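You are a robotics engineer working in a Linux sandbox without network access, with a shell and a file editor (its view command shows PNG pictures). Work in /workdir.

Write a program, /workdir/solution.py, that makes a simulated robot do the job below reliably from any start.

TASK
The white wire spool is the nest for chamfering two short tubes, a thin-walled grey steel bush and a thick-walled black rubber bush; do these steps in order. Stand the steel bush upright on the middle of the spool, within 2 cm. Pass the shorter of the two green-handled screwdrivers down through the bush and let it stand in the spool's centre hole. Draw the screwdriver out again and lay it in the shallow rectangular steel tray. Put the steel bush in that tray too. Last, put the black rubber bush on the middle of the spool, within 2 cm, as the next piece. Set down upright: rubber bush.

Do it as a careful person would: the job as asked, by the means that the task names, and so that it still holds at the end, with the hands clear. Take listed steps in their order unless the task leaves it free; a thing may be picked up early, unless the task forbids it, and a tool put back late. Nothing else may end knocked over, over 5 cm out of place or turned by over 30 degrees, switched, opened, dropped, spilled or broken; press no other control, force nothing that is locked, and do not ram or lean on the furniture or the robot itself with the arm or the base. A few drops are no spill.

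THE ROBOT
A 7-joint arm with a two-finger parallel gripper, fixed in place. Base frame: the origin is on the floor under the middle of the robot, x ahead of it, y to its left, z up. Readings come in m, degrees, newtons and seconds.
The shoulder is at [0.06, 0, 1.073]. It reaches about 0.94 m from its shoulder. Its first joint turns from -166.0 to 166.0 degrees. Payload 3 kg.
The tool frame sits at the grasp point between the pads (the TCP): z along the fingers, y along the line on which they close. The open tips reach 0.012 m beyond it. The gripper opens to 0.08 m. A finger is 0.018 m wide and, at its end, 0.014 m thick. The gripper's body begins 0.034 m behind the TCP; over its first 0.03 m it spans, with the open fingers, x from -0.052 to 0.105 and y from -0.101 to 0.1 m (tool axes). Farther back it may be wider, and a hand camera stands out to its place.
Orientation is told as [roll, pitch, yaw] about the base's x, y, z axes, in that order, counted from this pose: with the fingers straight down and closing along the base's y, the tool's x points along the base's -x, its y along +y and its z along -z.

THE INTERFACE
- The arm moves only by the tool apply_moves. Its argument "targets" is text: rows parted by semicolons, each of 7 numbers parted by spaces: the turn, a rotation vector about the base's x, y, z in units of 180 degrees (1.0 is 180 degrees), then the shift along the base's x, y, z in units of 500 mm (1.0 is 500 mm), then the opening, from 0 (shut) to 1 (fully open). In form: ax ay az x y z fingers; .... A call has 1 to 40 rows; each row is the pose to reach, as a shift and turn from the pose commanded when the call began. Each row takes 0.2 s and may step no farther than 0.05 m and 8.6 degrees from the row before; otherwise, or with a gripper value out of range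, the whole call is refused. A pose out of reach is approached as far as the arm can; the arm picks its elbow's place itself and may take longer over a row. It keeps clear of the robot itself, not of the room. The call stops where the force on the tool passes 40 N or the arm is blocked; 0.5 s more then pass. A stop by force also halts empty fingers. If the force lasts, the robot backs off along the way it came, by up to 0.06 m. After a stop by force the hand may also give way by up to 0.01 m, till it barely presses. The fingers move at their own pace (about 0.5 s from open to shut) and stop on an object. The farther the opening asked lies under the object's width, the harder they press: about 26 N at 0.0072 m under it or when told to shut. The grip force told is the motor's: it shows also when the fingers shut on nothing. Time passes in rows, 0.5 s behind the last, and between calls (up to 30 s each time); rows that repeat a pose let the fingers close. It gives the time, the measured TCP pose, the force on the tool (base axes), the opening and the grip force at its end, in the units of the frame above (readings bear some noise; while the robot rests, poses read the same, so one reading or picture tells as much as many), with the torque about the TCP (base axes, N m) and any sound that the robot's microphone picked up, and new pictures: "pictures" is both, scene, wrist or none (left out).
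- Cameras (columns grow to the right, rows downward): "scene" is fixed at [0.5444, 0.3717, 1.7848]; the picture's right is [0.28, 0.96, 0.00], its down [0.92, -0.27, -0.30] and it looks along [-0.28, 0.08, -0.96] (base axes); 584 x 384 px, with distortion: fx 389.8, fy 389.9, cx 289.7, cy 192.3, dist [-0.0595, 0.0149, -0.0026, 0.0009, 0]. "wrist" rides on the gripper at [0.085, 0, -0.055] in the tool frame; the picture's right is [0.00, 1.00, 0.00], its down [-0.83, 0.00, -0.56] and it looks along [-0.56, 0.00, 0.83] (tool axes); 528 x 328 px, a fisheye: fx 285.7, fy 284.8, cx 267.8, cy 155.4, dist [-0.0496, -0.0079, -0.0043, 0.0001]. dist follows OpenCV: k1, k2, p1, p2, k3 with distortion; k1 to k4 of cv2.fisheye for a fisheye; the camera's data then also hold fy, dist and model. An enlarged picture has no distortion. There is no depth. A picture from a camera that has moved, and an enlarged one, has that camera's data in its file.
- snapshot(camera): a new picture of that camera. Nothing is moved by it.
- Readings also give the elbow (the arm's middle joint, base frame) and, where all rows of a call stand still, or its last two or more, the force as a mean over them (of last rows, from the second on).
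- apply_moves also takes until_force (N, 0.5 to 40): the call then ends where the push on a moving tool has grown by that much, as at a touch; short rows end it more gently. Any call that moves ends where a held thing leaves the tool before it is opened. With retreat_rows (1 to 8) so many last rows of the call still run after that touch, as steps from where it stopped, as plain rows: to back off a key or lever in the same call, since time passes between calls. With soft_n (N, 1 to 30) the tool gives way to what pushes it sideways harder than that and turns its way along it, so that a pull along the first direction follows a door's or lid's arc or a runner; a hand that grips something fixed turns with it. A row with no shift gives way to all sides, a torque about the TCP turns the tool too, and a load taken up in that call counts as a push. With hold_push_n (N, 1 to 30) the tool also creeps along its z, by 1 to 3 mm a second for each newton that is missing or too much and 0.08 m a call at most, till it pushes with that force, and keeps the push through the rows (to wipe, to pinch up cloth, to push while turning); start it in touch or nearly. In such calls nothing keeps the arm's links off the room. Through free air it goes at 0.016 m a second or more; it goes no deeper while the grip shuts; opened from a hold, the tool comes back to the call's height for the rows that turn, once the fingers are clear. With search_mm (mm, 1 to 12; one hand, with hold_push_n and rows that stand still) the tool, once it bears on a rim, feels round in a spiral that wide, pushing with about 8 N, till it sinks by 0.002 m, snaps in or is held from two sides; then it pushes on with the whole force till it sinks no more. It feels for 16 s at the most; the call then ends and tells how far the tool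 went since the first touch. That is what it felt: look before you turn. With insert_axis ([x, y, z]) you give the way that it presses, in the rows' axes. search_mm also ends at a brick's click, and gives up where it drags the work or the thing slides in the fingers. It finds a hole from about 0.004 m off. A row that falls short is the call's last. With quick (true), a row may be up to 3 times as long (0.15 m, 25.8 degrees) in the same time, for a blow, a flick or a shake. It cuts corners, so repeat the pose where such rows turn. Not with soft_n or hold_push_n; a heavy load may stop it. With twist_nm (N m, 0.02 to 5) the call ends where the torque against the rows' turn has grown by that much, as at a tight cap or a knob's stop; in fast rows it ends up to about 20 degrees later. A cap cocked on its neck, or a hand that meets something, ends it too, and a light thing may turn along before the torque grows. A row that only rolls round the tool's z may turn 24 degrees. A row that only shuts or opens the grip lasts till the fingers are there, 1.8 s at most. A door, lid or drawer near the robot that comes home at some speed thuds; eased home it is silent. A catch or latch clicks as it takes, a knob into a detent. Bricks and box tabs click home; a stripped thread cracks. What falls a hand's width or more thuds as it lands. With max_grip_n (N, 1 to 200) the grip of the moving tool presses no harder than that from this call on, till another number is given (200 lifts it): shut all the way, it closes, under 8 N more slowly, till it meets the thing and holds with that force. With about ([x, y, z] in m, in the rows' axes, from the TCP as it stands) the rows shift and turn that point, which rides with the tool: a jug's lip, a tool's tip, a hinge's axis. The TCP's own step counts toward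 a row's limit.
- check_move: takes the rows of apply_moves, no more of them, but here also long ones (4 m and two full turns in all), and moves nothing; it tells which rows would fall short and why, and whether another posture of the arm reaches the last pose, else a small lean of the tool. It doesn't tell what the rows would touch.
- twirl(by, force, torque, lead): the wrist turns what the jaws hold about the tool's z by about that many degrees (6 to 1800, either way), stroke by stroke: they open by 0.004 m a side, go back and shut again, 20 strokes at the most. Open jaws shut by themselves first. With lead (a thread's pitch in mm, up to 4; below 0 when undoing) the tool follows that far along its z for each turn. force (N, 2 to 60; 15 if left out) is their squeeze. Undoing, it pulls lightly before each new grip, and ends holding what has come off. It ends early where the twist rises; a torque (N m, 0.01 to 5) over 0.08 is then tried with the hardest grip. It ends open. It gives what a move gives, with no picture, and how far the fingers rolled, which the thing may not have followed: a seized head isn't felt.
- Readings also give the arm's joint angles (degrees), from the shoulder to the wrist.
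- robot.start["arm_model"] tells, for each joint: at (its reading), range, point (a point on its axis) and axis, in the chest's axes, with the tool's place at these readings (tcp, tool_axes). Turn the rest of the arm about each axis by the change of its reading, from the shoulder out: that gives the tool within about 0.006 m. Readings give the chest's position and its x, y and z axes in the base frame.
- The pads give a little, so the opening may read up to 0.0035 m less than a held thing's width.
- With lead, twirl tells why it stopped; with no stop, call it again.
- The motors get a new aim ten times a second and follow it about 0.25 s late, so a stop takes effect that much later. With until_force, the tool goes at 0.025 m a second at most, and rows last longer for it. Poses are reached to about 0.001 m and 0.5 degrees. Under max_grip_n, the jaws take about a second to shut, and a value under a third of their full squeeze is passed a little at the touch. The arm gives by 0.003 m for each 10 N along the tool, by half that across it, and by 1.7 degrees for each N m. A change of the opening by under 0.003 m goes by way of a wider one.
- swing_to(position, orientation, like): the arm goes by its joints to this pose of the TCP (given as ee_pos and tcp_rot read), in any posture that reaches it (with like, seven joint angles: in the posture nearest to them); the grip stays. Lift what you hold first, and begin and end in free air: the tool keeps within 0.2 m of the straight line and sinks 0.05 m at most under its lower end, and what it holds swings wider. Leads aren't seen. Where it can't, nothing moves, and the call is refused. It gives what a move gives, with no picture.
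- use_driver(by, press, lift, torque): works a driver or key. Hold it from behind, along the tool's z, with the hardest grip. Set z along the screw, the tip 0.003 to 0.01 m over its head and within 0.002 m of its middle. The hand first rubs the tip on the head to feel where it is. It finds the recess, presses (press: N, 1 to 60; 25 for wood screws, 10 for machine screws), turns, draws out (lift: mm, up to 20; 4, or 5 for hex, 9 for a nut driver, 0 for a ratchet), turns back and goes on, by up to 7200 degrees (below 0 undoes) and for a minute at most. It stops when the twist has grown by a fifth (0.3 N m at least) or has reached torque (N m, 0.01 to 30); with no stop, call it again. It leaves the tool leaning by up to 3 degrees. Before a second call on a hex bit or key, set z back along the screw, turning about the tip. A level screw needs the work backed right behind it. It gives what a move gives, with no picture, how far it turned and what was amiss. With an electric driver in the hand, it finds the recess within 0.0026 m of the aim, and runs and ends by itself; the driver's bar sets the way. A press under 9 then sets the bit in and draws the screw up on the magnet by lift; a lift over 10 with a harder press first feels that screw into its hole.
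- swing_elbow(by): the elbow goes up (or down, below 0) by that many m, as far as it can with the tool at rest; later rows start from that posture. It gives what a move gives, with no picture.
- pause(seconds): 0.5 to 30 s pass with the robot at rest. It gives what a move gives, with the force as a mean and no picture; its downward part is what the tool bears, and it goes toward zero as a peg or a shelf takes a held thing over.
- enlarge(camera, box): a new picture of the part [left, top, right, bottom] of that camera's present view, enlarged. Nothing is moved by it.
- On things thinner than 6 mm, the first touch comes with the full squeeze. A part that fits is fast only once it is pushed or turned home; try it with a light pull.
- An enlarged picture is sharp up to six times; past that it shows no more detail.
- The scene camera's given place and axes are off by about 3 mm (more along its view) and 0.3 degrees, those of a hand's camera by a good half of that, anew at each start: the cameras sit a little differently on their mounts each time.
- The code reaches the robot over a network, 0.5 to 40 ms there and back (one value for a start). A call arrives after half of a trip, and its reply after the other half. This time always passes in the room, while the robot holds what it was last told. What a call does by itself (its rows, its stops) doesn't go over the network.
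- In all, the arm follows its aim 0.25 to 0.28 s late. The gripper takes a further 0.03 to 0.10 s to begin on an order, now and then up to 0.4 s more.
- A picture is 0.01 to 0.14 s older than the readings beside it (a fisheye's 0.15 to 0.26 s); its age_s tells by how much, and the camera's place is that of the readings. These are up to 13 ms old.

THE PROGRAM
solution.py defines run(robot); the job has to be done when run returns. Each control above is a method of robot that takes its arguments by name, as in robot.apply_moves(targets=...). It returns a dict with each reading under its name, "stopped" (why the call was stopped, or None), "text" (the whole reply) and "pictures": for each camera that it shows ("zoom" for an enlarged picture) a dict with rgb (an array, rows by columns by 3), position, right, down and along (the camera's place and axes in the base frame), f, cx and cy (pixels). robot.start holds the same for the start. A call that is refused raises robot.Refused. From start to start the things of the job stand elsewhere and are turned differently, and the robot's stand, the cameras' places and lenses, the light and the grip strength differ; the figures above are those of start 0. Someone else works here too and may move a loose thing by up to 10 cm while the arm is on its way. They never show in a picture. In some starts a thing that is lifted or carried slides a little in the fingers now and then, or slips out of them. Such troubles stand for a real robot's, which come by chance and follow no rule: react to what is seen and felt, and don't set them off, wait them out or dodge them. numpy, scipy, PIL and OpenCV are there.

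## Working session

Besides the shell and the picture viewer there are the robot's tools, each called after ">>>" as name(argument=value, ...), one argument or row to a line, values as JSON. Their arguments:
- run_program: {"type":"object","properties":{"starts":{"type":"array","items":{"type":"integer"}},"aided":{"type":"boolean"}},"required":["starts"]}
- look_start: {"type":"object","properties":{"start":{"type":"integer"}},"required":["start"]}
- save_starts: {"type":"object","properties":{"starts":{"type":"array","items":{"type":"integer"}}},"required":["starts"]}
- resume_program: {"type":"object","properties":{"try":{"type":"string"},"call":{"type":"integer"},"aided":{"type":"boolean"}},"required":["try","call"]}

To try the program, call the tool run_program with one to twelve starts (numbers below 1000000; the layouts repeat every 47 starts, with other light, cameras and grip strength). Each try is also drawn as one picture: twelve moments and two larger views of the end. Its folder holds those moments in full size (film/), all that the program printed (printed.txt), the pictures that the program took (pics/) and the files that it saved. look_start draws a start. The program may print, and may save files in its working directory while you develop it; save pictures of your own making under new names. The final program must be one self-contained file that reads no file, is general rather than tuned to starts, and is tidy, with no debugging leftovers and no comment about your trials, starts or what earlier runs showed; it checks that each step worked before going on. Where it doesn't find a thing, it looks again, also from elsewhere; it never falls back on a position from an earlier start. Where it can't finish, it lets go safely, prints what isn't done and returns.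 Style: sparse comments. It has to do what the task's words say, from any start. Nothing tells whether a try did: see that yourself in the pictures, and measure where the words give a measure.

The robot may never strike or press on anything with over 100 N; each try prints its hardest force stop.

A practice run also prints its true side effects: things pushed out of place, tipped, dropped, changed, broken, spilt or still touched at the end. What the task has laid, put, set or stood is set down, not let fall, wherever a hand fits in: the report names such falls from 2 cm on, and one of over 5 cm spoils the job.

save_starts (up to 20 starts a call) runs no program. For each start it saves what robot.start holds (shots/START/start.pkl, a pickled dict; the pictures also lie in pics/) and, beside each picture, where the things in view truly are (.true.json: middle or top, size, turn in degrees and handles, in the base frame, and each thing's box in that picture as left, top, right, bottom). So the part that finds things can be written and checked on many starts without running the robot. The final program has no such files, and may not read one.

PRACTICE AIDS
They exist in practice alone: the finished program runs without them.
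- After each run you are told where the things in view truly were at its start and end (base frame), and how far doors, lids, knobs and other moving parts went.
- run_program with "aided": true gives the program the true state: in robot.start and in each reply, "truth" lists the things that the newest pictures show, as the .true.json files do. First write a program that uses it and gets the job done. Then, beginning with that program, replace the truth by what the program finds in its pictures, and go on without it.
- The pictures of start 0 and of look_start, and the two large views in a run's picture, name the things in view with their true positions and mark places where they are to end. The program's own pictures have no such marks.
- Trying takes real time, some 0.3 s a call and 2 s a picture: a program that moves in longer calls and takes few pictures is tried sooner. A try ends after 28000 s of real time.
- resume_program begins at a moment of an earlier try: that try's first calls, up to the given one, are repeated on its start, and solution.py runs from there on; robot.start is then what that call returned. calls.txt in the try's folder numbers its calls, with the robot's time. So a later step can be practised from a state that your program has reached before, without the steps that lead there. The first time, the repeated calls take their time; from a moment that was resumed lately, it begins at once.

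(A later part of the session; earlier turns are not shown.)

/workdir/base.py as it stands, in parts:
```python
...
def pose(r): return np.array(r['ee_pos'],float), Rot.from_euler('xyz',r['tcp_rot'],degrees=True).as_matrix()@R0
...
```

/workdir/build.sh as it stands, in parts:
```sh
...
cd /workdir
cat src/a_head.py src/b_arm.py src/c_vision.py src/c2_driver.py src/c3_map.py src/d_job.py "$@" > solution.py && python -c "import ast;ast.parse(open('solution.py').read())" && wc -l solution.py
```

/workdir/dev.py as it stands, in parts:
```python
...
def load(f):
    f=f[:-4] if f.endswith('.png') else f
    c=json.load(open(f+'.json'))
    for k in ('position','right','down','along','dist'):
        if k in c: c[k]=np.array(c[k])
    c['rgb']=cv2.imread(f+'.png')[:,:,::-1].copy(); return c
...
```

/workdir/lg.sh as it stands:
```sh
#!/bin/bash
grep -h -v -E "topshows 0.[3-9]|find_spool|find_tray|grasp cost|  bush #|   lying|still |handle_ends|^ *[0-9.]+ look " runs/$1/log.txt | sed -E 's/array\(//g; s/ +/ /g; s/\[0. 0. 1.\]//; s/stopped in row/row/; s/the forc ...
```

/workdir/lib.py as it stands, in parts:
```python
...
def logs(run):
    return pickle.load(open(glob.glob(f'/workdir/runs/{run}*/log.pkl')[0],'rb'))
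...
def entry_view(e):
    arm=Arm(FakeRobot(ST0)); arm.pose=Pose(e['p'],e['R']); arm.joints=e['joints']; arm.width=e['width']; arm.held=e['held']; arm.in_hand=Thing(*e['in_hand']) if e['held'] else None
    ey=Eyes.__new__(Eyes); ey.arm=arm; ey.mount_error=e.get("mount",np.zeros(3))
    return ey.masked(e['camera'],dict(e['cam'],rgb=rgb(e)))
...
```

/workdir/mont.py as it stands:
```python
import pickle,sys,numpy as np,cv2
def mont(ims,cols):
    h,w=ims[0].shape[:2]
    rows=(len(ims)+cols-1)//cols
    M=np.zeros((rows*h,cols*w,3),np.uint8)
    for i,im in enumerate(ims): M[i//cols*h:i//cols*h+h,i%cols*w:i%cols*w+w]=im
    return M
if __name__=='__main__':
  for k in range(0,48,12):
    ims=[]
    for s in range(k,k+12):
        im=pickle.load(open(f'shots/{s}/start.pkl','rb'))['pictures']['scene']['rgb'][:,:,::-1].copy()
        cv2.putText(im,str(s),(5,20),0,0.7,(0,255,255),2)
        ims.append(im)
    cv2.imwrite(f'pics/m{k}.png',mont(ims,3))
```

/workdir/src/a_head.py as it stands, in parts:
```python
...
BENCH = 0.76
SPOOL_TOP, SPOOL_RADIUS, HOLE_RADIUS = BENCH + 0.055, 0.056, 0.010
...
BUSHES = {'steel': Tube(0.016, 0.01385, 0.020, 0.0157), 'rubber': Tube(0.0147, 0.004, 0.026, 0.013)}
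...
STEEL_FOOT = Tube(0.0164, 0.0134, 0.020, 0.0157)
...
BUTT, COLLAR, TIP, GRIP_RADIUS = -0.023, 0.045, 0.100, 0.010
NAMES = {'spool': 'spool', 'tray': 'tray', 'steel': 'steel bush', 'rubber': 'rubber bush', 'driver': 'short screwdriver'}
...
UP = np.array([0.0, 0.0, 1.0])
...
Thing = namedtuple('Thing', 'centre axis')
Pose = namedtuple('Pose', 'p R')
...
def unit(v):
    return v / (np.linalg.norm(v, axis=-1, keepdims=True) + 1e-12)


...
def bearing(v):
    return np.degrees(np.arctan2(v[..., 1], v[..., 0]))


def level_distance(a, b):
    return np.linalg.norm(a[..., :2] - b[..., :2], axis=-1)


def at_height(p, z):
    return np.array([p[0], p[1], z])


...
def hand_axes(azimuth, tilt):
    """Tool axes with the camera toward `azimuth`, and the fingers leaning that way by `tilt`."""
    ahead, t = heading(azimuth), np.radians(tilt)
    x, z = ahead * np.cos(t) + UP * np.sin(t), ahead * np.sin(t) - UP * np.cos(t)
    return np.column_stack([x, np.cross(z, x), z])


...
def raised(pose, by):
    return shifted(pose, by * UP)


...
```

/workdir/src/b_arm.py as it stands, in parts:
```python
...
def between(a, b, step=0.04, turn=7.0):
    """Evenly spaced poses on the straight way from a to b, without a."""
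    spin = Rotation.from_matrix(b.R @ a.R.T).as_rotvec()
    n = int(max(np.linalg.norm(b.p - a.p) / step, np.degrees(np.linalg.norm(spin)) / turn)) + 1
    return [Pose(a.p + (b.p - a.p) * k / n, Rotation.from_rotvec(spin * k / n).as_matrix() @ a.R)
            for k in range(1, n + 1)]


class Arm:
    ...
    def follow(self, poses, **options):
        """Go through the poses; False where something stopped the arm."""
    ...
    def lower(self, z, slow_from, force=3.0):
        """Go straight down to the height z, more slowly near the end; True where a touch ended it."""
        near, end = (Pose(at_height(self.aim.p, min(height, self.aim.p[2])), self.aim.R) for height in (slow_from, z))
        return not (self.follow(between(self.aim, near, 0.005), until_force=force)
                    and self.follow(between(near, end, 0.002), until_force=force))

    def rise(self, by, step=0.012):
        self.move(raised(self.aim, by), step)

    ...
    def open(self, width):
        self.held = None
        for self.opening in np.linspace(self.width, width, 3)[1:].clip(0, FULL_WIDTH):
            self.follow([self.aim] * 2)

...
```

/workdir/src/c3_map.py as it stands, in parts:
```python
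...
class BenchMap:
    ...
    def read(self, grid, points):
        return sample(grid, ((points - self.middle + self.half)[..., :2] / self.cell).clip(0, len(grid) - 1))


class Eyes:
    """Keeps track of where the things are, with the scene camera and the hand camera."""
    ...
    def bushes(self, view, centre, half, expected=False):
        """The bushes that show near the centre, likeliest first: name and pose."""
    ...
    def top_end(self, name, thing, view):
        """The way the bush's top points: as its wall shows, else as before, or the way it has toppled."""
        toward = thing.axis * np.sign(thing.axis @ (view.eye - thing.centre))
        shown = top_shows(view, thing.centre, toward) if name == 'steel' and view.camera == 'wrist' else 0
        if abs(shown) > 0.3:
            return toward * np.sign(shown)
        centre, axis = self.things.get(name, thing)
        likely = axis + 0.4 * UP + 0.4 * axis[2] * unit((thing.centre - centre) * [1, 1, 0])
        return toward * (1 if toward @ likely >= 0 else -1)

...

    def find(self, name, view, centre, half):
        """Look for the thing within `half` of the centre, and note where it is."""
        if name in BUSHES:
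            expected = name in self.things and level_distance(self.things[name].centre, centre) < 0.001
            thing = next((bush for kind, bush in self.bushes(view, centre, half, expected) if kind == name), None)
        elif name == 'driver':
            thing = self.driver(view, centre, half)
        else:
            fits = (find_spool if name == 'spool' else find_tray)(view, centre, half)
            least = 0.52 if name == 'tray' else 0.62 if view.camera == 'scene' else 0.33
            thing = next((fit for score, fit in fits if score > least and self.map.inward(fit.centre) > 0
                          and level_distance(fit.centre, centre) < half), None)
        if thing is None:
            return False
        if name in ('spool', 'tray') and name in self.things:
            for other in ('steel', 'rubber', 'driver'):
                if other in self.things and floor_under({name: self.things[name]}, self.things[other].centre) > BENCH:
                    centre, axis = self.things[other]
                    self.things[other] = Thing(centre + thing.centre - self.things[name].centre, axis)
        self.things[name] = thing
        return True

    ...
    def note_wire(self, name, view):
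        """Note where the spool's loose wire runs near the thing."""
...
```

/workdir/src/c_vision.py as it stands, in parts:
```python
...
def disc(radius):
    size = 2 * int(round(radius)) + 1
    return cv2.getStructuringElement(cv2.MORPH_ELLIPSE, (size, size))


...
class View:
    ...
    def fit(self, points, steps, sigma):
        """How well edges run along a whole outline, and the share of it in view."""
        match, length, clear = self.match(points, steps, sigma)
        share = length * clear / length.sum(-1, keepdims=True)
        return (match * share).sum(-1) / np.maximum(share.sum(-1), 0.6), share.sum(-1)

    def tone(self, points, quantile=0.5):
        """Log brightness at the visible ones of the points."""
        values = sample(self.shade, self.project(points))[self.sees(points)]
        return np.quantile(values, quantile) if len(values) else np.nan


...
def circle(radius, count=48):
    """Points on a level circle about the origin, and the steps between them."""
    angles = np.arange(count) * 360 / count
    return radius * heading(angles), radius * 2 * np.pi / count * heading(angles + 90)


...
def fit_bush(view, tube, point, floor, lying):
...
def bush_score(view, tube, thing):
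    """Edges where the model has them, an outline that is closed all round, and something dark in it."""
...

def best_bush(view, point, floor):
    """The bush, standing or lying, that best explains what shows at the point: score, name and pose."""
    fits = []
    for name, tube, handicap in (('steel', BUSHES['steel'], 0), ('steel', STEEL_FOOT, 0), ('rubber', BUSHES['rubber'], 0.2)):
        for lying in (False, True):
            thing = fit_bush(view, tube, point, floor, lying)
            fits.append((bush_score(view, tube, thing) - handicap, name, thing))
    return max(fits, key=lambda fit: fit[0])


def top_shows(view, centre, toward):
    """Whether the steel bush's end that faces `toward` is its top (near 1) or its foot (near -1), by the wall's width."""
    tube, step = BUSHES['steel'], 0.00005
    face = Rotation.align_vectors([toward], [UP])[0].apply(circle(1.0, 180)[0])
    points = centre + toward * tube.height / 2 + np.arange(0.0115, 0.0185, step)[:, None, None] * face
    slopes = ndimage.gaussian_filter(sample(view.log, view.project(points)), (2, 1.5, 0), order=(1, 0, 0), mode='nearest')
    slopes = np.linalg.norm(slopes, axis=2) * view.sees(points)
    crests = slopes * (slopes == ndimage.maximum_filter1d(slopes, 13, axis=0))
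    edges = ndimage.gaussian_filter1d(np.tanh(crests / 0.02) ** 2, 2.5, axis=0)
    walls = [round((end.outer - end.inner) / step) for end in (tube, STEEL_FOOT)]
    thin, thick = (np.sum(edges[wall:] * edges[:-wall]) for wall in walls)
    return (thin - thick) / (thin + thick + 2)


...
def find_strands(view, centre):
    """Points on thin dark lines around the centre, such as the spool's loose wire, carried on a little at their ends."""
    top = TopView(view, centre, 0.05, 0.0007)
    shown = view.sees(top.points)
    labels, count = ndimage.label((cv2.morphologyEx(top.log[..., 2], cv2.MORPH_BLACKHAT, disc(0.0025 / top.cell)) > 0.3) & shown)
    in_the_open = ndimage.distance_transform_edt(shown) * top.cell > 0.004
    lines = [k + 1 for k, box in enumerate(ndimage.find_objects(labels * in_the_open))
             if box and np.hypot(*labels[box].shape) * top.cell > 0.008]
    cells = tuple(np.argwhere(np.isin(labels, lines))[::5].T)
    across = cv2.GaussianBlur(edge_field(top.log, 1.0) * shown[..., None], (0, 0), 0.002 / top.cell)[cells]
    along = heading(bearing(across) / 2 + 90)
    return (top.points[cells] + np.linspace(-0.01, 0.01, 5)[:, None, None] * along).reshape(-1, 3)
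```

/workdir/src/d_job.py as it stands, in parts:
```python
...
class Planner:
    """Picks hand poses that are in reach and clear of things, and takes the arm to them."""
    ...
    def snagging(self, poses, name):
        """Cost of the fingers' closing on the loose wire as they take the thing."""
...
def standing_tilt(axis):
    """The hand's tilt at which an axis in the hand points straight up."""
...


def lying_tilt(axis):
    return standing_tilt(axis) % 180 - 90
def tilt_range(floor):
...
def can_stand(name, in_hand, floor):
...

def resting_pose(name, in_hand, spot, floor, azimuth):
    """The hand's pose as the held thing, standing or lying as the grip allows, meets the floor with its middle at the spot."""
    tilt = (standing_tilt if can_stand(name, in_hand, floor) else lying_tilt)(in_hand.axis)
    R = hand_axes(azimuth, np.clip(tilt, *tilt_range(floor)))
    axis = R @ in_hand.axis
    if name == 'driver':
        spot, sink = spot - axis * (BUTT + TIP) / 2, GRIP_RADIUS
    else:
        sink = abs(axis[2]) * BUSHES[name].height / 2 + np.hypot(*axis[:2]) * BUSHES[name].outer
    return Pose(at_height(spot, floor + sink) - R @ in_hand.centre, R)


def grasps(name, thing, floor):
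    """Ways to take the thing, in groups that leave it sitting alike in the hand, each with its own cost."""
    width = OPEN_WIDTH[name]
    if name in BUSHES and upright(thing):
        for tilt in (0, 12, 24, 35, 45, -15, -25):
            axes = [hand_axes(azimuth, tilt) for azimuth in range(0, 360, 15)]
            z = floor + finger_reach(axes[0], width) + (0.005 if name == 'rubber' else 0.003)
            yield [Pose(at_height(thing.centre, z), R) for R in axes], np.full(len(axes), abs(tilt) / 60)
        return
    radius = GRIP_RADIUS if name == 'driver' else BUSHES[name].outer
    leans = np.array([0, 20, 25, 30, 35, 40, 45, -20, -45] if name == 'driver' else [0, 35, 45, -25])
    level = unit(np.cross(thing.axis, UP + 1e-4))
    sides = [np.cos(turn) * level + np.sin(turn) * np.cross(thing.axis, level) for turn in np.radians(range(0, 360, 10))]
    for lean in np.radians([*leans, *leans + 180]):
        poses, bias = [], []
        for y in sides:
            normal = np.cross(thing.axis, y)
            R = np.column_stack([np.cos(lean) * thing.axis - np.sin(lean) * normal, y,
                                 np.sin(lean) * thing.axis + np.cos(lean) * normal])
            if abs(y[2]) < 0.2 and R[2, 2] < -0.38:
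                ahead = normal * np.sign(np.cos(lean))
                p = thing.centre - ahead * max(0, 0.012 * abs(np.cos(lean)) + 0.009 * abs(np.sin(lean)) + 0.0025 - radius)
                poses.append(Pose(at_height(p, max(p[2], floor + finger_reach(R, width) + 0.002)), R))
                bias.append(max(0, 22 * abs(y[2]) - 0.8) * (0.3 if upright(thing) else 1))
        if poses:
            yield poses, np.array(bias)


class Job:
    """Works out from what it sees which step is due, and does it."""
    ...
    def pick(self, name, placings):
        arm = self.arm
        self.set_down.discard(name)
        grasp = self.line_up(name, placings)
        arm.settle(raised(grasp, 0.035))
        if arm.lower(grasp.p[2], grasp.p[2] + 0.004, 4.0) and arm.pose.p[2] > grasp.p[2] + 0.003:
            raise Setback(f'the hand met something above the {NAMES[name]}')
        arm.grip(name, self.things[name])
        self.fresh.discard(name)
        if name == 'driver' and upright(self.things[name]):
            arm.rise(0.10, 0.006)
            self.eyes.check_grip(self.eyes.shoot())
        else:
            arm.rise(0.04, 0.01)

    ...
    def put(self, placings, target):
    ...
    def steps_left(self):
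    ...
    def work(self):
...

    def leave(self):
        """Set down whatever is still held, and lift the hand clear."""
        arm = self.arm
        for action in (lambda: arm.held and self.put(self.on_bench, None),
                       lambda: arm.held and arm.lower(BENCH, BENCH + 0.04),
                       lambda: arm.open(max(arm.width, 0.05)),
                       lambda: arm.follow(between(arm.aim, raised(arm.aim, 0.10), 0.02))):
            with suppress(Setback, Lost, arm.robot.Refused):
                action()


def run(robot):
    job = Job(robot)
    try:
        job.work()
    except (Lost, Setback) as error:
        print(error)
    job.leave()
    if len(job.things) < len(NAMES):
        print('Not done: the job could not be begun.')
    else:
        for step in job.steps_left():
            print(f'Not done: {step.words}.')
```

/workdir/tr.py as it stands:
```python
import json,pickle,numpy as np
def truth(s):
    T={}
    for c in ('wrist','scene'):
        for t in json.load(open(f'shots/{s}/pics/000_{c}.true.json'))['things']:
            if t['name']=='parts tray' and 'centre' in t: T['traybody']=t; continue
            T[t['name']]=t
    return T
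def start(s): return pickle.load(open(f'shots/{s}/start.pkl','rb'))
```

View /workdir/pics/a.png

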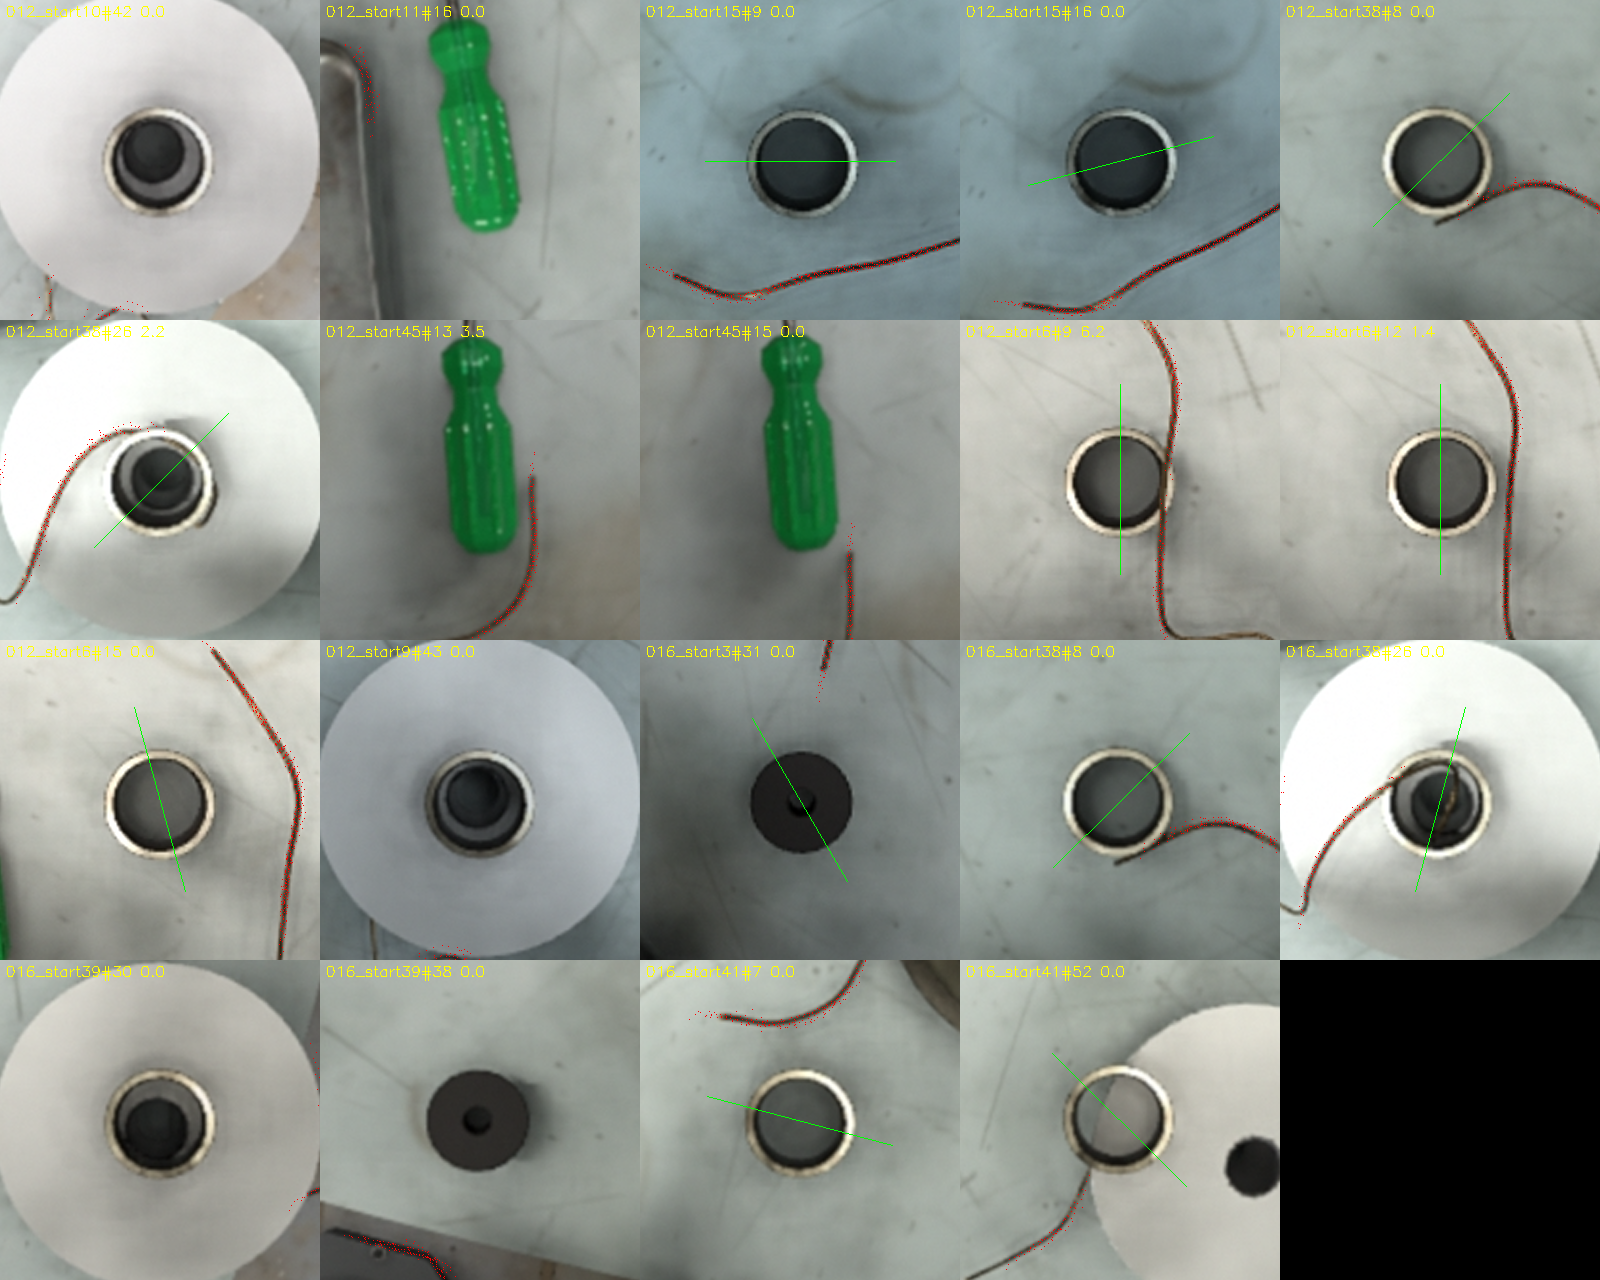

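```bash
cd /workdir && python - <<'E'
s=open('src/c_vision.py').read()
old=s[s.index("    labels, count = ndimage.label((cv2.morph"):s.index("    cells = tuple(np.argwhere(np.isin")]
new='''    ridges = cv2.morphologyEx(top.log[..., 2], cv2.MORPH_BLACKHAT, disc(0.0025 / top.cell)) > 0.3
    labels, _ = ndimage.label(ridges & shown, np.ones((3, 3)))
    in_the_open = labels[ndimage.distance_transform_edt(shown) * top.cell > 0.002]
    lines = [k + 1 for k, box in enumerate(ndimage.find_objects(labels))
             if k + 1 in in_the_open and np.hypot(*labels[box].shape) * top.cell > 0.007]
'''
s=s.replace(old,new)
old=s[s.index("def best_bush"):s.index("def top_shows")]
new='''def end_rings(tube, centre, toward, radii, count):
    """Circles of these radii on the end of a bush that faces `toward`."""
    ring = Rotation.align_vectors([toward], [UP])[0].apply(circle(1.0, count)[0])
    return centre + toward * tube.height / 2 + np.asarray(radii)[:, None, None] * ring


def facing_end(view, thing):
    return thing.axis * np.sign(thing.axis @ (view.eye - thing.centre))


def rubber_shows(view, thing):
    """Whether the near end is an even face with a small dark bore (near 1) or not (near -1)."""
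    toward = facing_end(view, thing)
    face, bore = (end_rings(BUSHES['rubber'], thing.centre, toward, radii, 36)
                  for radii in ((0.007, 0.009, 0.011), (0.001, 0.002, 0.003)))
    contrast = view.tone(face) - view.tone(bore, 0.25) - (view.tone(face, 0.9) - view.tone(face, 0.1))
    return np.nan_to_num(np.clip(contrast, -1, 1)) * min(1, 3 * toward @ unit(view.eye - thing.centre))


def best_bush(view, point, floor):
    """The bush, standing or lying, that best explains what shows at the point: score, name and pose."""
    fits = []
    for name, tube in (*BUSHES.items(), ('steel', STEEL_FOOT)):
        for lying in (False, True):
            thing = fit_bush(view, tube, point, floor, lying)
            bonus = 0.12 * rubber_shows(view, thing) - 0.14 if name == 'rubber' else 0
            fits.append((bush_score(view, tube, thing) + bonus, name, thing))
    return max(fits, key=lambda fit: fit[0])


'''
s=s.replace(old,new)
s=s.replace('''    face = Rotation.align_vectors([toward], [UP])[0].apply(circle(1.0, 180)[0])
    points = centre + toward * tube.height / 2 + np.arange(0.0115, 0.0185, step)[:, None, None] * face
''','''    points = end_rings(tube, centre, toward, np.arange(0.0115, 0.0185, step), 180)
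''')
open('src/c_vision.py','w').write(s)
s=open('src/c3_map.py').read()
s=s.replace("        toward = thing.axis * np.sign(thing.axis @ (view.eye - thing.centre))\n","        toward = facing_end(view, thing)\n")
open('src/c3_map.py','w').write(s)
E
cat > t34.py <<'E'
from lib import *
D=pickle.load(open('t30.pkl','rb')); R=pickle.load(open('t31.pkl','rb'))
rows=[]
for (run,i,n,c,tilt,e),r in zip(D,R):
    v=entry_view(e)
    s=max(x[2] for x in r[:4]); b=max(x[2]+0.12*rubber_shows(v,Thing(*x[3]))-.14 for x in r[4:])
    rows.append((n,45<tilt<135,e['camera'],s,b,b-s))
for key in sorted({r[:3] for r in rows}):
    A=np.array([r[3:] for r in rows if r[:3]==key]); print(key,len(A))
    for j,nm in enumerate(['steel','rubber','diff']): print('   %-7s'%nm,np.nanquantile(A[:,j],[0,.02,.1,.5,.9,.98,1]).round(2))
E
python t34.py; python t33.py
```

```text
('rubber', False, 'scene') 41
   steel   [0.3  0.3  0.31 0.35 0.4  0.42 0.42]
   rubber  [0.43 0.49 0.54 0.69 0.77 0.78 0.78]
   diff    [0.12 0.13 0.16 0.35 0.41 0.45 0.46]
('rubber', False, 'wrist') 119
   steel   [0.22 0.25 0.3  0.33 0.38 0.42 0.44]
   rubber  [0.44 0.44 0.57 0.7  0.8  0.82 0.84]
   diff    [0.11 0.13 0.22 0.36 0.45 0.48 0.52]
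('rubber', True, 'wrist') 8
   steel   [0.2  0.2  0.22 0.24 0.3  0.36 0.38]
   rubber  [0.41 0.41 0.44 0.54 0.56 0.57 0.57]
   diff    [0.09 0.1  0.12 0.29 0.35 0.36 0.37]
('steel', False, 'scene') 38
   steel   [0.47 0.48 0.53 0.58 0.67 0.72 0.74]
   rubber  [0.09 0.09 0.12 0.22 0.32 0.36 0.39]
   diff    [-0.5  -0.5  -0.49 -0.36 -0.29 -0.21 -0.15]
('steel', False, 'wrist') 201
   steel   [0.39 0.42 0.47 0.58 0.69 0.74 0.8 ]
   rubber  [0.07 0.09 0.13 0.19 0.28 0.36 0.41]
   diff    [-0.68 -0.6  -0.5  -0.38 -0.25 -0.2  -0.09]
('steel', True, 'wrist') 62
   steel   [0.15 0.2  0.23 0.57 0.6  0.64 0.64]
   rubber  [-0.04 -0.02  0.01  0.06  0.14  0.16  0.22]
   diff    [-0.64 -0.57 -0.56 -0.48 -0.2  -0.14 -0.09]
19
```

View /workdir/pics/a.png

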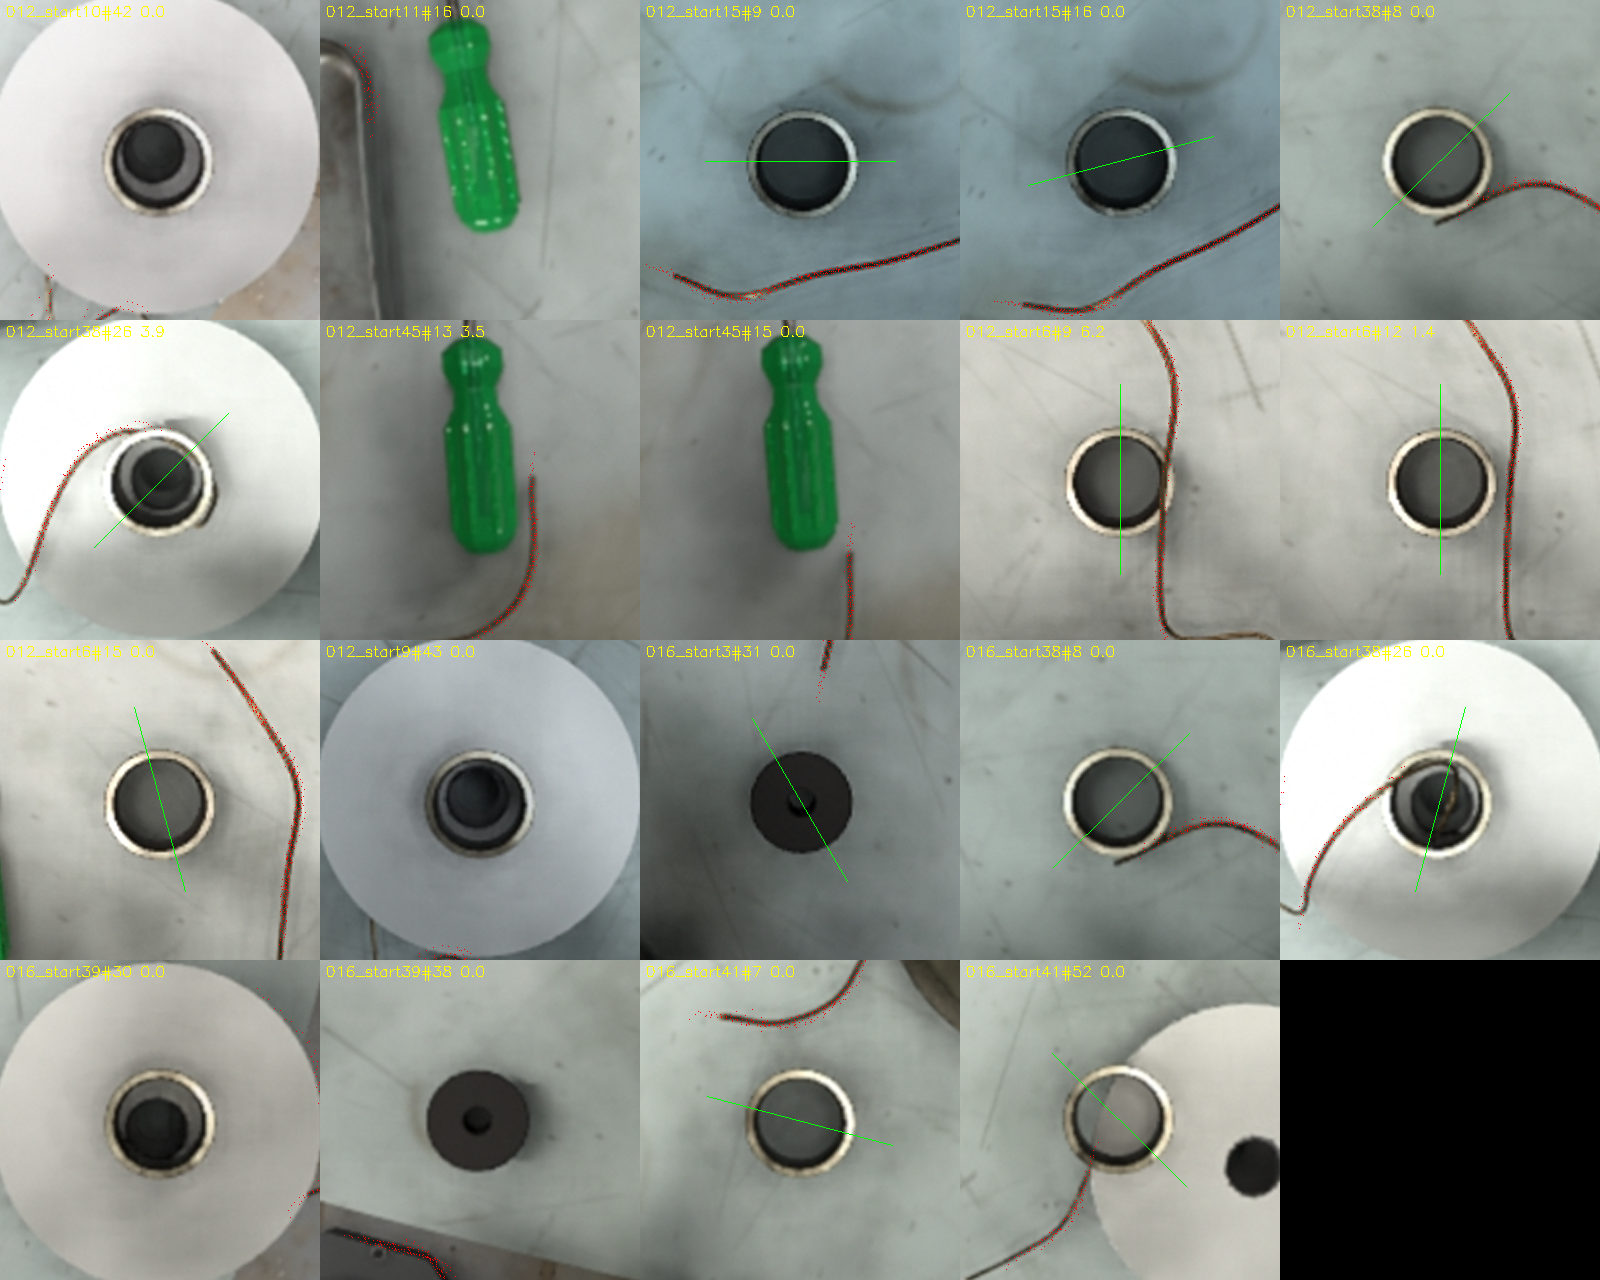

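```bash
cd /workdir && cat > t35.py <<'E'
from lib import *
from multiprocessing import Pool
import random
def job(d):
    L=pickle.load(open(d,'rb')); out=[]; seen=[]
    for i,e in enumerate(L):
        for p,f in e.get('spots',[]):
            B=[np.array(t['centre']) for x in L[max(0,i-8):i+1] for t in x['truth'] if 'bush' in t['name'] and 'centre' in t]
            if not B or min(level_distance(b,p) for b in B)<.035: continue
            if any(c==e['camera'] and level_distance(q,p)<.01 for c,q in seen): continue
            seen.append((e['camera'],p))
            s,n,th=best_bush(entry_view(e),p,f); out.append((round(s,2),n,d.split('/')[1],i,e['camera']))
    return out
if __name__=='__main__':
    with Pool(2) as P: R=sum(P.map(job,sorted(glob.glob('runs/01[1256]*/log.pkl')),1),[])
    print(len(R))
    for n in('rubber','steel'): print(sorted([r for r in R if r[1]==n],reverse=True)[:8])
E
export OMP_NUM_THREADS=1 OPENBLAS_NUM_THREADS=1; time python t35.py
python - <<'E'
from lib import *
L=logs('016_start38'); e=L[8]; v=entry_view(e); ey=Eyes.__new__(Eyes); ey.things={k:Thing(*x) for k,x in e['things'].items()}
ey.note_wire('steel',v); pl=Planner.__new__(Planner); pl.eyes=ey
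poses=[Pose(ey.things['steel'].centre,hand_axes(a,0)) for a in range(0,180,15)]
print([ (int(bearing(p.R[:,1])),float(round(c,1))) for p,c in zip(poses,pl.snagging(poses,'steel'))])
E
./lg.sh 016_start41 | grep -v -E "find spool|inhand|STOP" | sed -n 8,110p
```

```text
97
[]
[(np.float64(0.22), 'steel', '016_start8', 41, 'wrist'), (np.float64(0.21), 'steel', '016_start8', 9, 'scene'), (np.float64(0.21), 'steel', '016_start8', 3, 'scene'), (np.float64(0.18), 'steel', '016_start8', 96, 'wrist'), (np.float64(0.18), 'steel', '016_start8', 45, 'wrist'), (np.float64(0.18), 'steel', '016_start8', 2, 'scene'), (np.float64(0.18), 'steel', '016_start18', 5, 'scene'), (np.float64(0.17), 'steel', '016_start8', 71, 'wrist')]
[(-90, 7.0), (-75, 7.0), (-60, 7.0), (-45, 7.0), (-30, 7.0), (-14, 7.0), (0, 6.1), (15, 2.9), (29, 0.0), (45, 2.3), (60, 6.5), (74, 7.0)]
 31.3 wire #7 197
 33.7 find steel #9 True [0.607 0.202 0.77 ]  [ 0.4 -0.4 0. ] tilt 0 [0.76, 0.78]
 38.3 lower False 0.4 mm above end
 39.8 grip 0.0315 [-2.984 -0. 7.32 ] [ 0.408 -0. -0.913]
 41.5 put on_spool spool (104s)
 43.5 recover the steel bush slipped out of the fingers (109s)
 49.6 topshows -0.49
 49.6 find steel #12 True [0.626 0.23 0.776] [0.54 0.84 0. ] [-0.6 0.1 0.7] tilt 90 [0.753, 0.798]
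 52.0 topshows -0.02
 52.0 find steel #14 True [0.627 0.23 0.776] [0.56 0.83 0. ] [-0.4 0.1 0.7] tilt 90 [0.753, 0.798]
 55.0 pick steel on_spool (147s)
 64.0 find steel #17 True [0.627 0.23 0.776] [0.53 0.85 0. ] [ 0. -0.5 0.7] tilt 90 [0.753, 0.798]
 68.2 find steel #18 True [0.627 0.23 0.776] [0.54 0.84 0. ] [ 0.2 -0.1 0.7] tilt 90 [0.753, 0.798]
 72.6 lower False -0.8 mm above end
 74.1 grip 0.0322 [ 0.061 -0. -0.801] [1. 0. 0.002]
 75.8 put on_spool spool (190s)
 95.4 lower True 13.1 mm above end
 95.4 let_go (239s)
 102.3 find steel #23 True [0.548 0.109 0.825]  [ 0.2 0.8 -1. ] tilt 1 [0.816, 0.836]
 102.3 pick driver in_hole (254s)
 110.3 find driver #24 True [0.647 0.286 0.77 ] [0.85 0.53 0. ] [0.6 0. 0. ] tilt 0 [0.76, 0.78]
 112.6 find driver #25 True [0.64 0.292 0.77 ] [0.85 0.53 0. ] [ 46.4 -38.6 0. ] tilt 0 [0.76, 0.78]
 115.8 find driver #26 True [0.577 0.342 0.77 ] [0.6 0.8 0. ] [1.7 0.4 0. ] tilt 0 [0.76, 0.78]
 117.8 find driver #27 True [0.575 0.342 0.77 ] [0.6 0.8 0. ] [0.4 0.4 0. ] tilt 0 [0.76, 0.78]
 120.5 find driver #28 True [0.576 0.342 0.77 ] [0.6 0.8 0. ] [0.6 0.7 0. ] tilt 0 [0.76, 0.78]
 125.6 lower False -0.7 mm above end
 127.1 grip 0.0195 [-4.217 -0. 5.306] [ 0.868 -0. 0.497]
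 128.8 stand_driver (305s)
 136.1 collar 44.8
 148.5 lower True 11.1 mm above end
 148.5 collar 19.3
 148.5 let_go (342s)
 153.2 standing 0.62 [0.545 0.11 0.86 ] [ 0.013 -0.003 -1. ]
 153.2 find driver #31 False 
 165.2 standing 0.84 [0.547 0.11 0.86 ] [ 0.014 -0.007 -1. ]
 165.2 find driver #32 True [0.547 0.11 0.86 ] [ 0.01 -0.01 -1. ] [ 1. -0.6 0.5] tilt 89 [0.76, 0.883]
 168.7 find tray #33 True [0.815 0.079 0.785] [-0.22 0.97 0. ] [-2.9 -0.3] tilt 0 [0.76, 0.785]
 168.7 pick driver in_tray (365s)
 178.3 standing 0.84 [0.547 0.109 0.86 ] [ 0.011 -0.022 -1. ]
 178.3 find driver #34 True [0.547 0.109 0.86 ] [ 0.01 -0.02 -1. ] [ 0.7 -1.4 0.5] tilt 89 [0.76, 0.883]
 183.9 standing 0.75 [0.549 0.109 0.86 ] [-0.016 -0.009 -1. ]
 183.9 find driver #35 True [0.549 0.109 0.86 ] [-0.02 -0.01 -1. ] [ 1.3 -1.2 0.5] tilt 89 [0.76, 0.883]
 189.1 lower False -0.1 mm above end
 190.6 grip 0.0199 [-3.348 -0. 6.807] [ 0.892 -0. 0.452]
 194.7 collar 45.7
 194.7 put in_tray tray (400s)
 200.0 collar 45.4
 206.1 lower True 15.6 mm above end
 206.1 let_go (420s)
 212.5 find driver #38 True [0.795 0.111 0.774] [ 0.62 -0.78 0. ] [ 0.1 -0.2 0. ] tilt 45 [0.76, 0.788]
 212.5 pick steel in_tray (430s)
 216.6 find steel #40 True [0.548 0.109 0.825]  [-0.1 0.8 -1. ] tilt 1 [0.816, 0.836]
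 216.6 wire #40 140
 219.0 find steel #41 True [0.549 0.108 0.825]  [ 0.7 0.2 -1. ] tilt 1 [0.816, 0.836]
 224.4 lower False 0.4 mm above end
 225.9 grip 0.0327 [-0.847 0. 5.694] [ 0.007 0. -1. ]
 227.6 put in_tray tray (454s)
 230.0 recover the steel bush slipped out of the fingers (458s)
 235.2 find steel #44 True [0.595 0.103 0.825]  [ 0.7 1.8 -1. ] tilt 1 [0.816, 0.837]
 237.5 find steel #46 True [0.595 0.102 0.825]  [ 0.5 1.1 -1. ] tilt 1 [0.816, 0.837]
 239.2 find steel #48 True [0.595 0.102 0.825]  [ 0.7 1.4 -1. ] tilt 1 [0.816, 0.837]
 242.6 find tray #49 True [0.819 0.079 0.785] [-0.22 0.98 0. ] [0.6 0.2] tilt 0 [0.76, 0.785]
 242.6 pick steel in_tray (485s)
 246.7 find steel #51 True [0.594 0.102 0.825]  [-0.1 1.1 -1. ] tilt 1 [0.816, 0.837]
 246.7 wire #51 207
 250.7 wire #52 92
 254.0 find steel #53 True [0.596 0.102 0.825]  [ 1.7 0.9 -1. ] tilt 1 [0.816, 0.837]
 260.1 lower False -0.5 mm above end
 261.8 grip 0.0326 [-0.45 0. 4.799] [ 0.002 0. -1. ]
 263.5 put in_tray tray (518s)
 274.6 lower True 10.6 mm above end
 274.6 let_go (542s)
 281.0 find steel #56 True [0.79 0.036 0.774]  [1. 0.2 0. ] tilt 0 [0.764, 0.784]
 281.0 pick rubber on_spool (551s)
 285.1 find rubber #58 True [ 0.585 -0.058 0.773]  [ 1.2 -0.2 0. ] tilt 0 [0.76, 0.786]
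 288.0 find rubber #59 True [ 0.584 -0.058 0.773]  [ 0.4 -0. 0. ] tilt 0 [0.76, 0.786]
 294.2 lower False -0.4 mm above end
 295.7 grip 0.0294 [0.126 0. 3.6 ] [-0.005 0. -1. ]
 297.4 put on_spool spool (582s)
 305.2 lower True 12.9 mm above end
 305.2 let_go (597s)
 311.2 find rubber #62 True [0.547 0.107 0.828]  [ 1.7 0.4 -1. ] tilt 1 [0.816, 0.842]
 315.4 find tray #63 True [0.814 0.079 0.785] [-0.22 0.97 0. ] [-3.6 -0.1] tilt 0 [0.76, 0.785]
 317.8 find driver #64 True [0.795 0.11 0.774] [ 0.63 -0.77 0. ] [ 0.3 -0.6 0. ] tilt 45 [0.76, 0.788]
 319.6 find steel #66 True [0.79 0.036 0.774]  [1. 0.3 0. ] tilt 0 [0.764, 0.784]
 319.6 leave (620s)
 323.3 end (623s)
real	0m19.605s
user	0m22.182s
sys	0m1.566s
```

```bash
cd /workdir && python - <<'E'
s=open('src/d_job.py').read()
old=s[s.index("def resting_pose"):s.index("def grasps(")]
new='''def resting_pose(name, in_hand, spot, floor, azimuth):
    """The hand's pose as the held thing, standing or lying as the grip allows, meets the floor to settle on the spot."""
    standing = can_stand(name, in_hand, floor)
    tilt = standing_tilt(in_hand.axis) if standing else lying_tilt(in_hand.axis)
    R = hand_axes(azimuth, np.clip(tilt, *tilt_range(floor)))
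    axis = R @ in_hand.axis
    if name == 'driver':
        spot, sink = spot - axis * (BUTT + TIP) / 2, GRIP_RADIUS
    else:
        radius, half = BUSHES[name].outer, BUSHES[name].height / 2
        sink = abs(axis[2]) * half + np.hypot(*axis[:2]) * radius
        if standing:
            spot = spot + axis * (half + radius * np.hypot(*axis[:2]) / 2)
    return Pose(at_height(spot, floor + sink) - R @ in_hand.centre, R)


'''
s=s.replace(old,new)
s=s.replace("arm.rise(0.10, 0.006)\n            self.eyes.check_grip","arm.rise(0.12, 0.006)\n            self.eyes.check_grip")
old=s[s.index("    def leave(self):"):]
new='''    def leave(self):
        """Set down whatever is still held, and lift the hand clear."""
        arm = self.arm
        troubles = Setback, Lost, arm.robot.Refused
        if arm.held:
            with suppress(*troubles):
                self.put(self.on_bench, None)
        if arm.held:
            with suppress(*troubles):
                arm.lower(BENCH, BENCH + 0.04)
        with suppress(*troubles):
            arm.open(max(arm.width, 0.05))
            arm.follow(between(arm.aim, raised(arm.aim, 0.10), 0.02))


def run(robot):
    job = Job(robot)
    try:
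        job.work()
    except (Lost, Setback, robot.Refused) as error:
        print(f'Giving up: {error}.')
    finally:
        job.leave()
    if len(job.things) < len(NAMES):
        print('Not done: the job could not be begun.')
    else:
        for step in job.steps_left():
            print(f'Not done: {step.words}.')
'''
s=s.replace(old,new)
open('src/d_job.py','w').write(s)
s=open('src/c3_map.py').read()
old=s[s.index("    def find(self, name"):s.index("        elif name == 'driver':\n            thing = self.driver")]
new='''    def bush(self, name, view, centre, half):
        expected = name in self.things and level_distance(self.things[name].centre, centre) < 0.001
        for kind, thing in self.bushes(view, centre, half, expected):
            if kind == name:
                return thing
            if thing.centre[2] > SPOOL_TOP:
                self.things[kind] = thing
        return None

    def find(self, name, view, centre, half):
        """Look for the thing within `half` of the centre, and note where it is."""
        if name in BUSHES:
            thing = self.bush(name, view, centre, half)
'''
s=s.replace(old,new)
open('src/c3_map.py','w').write(s)
E
./build.sh && awk 'length>120{print FILENAME": "FNR": "length}' src/a_head.py src/b_arm.py src/c_vision.py src/c2_driver.py src/c3_map.py src/d_job.py | wc -l; ./build.sh src/t_log.py && rm -rf old/src_017 && cp -r src old/src_017
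```

```text
1770 solution.py
37
1844 solution.py
```

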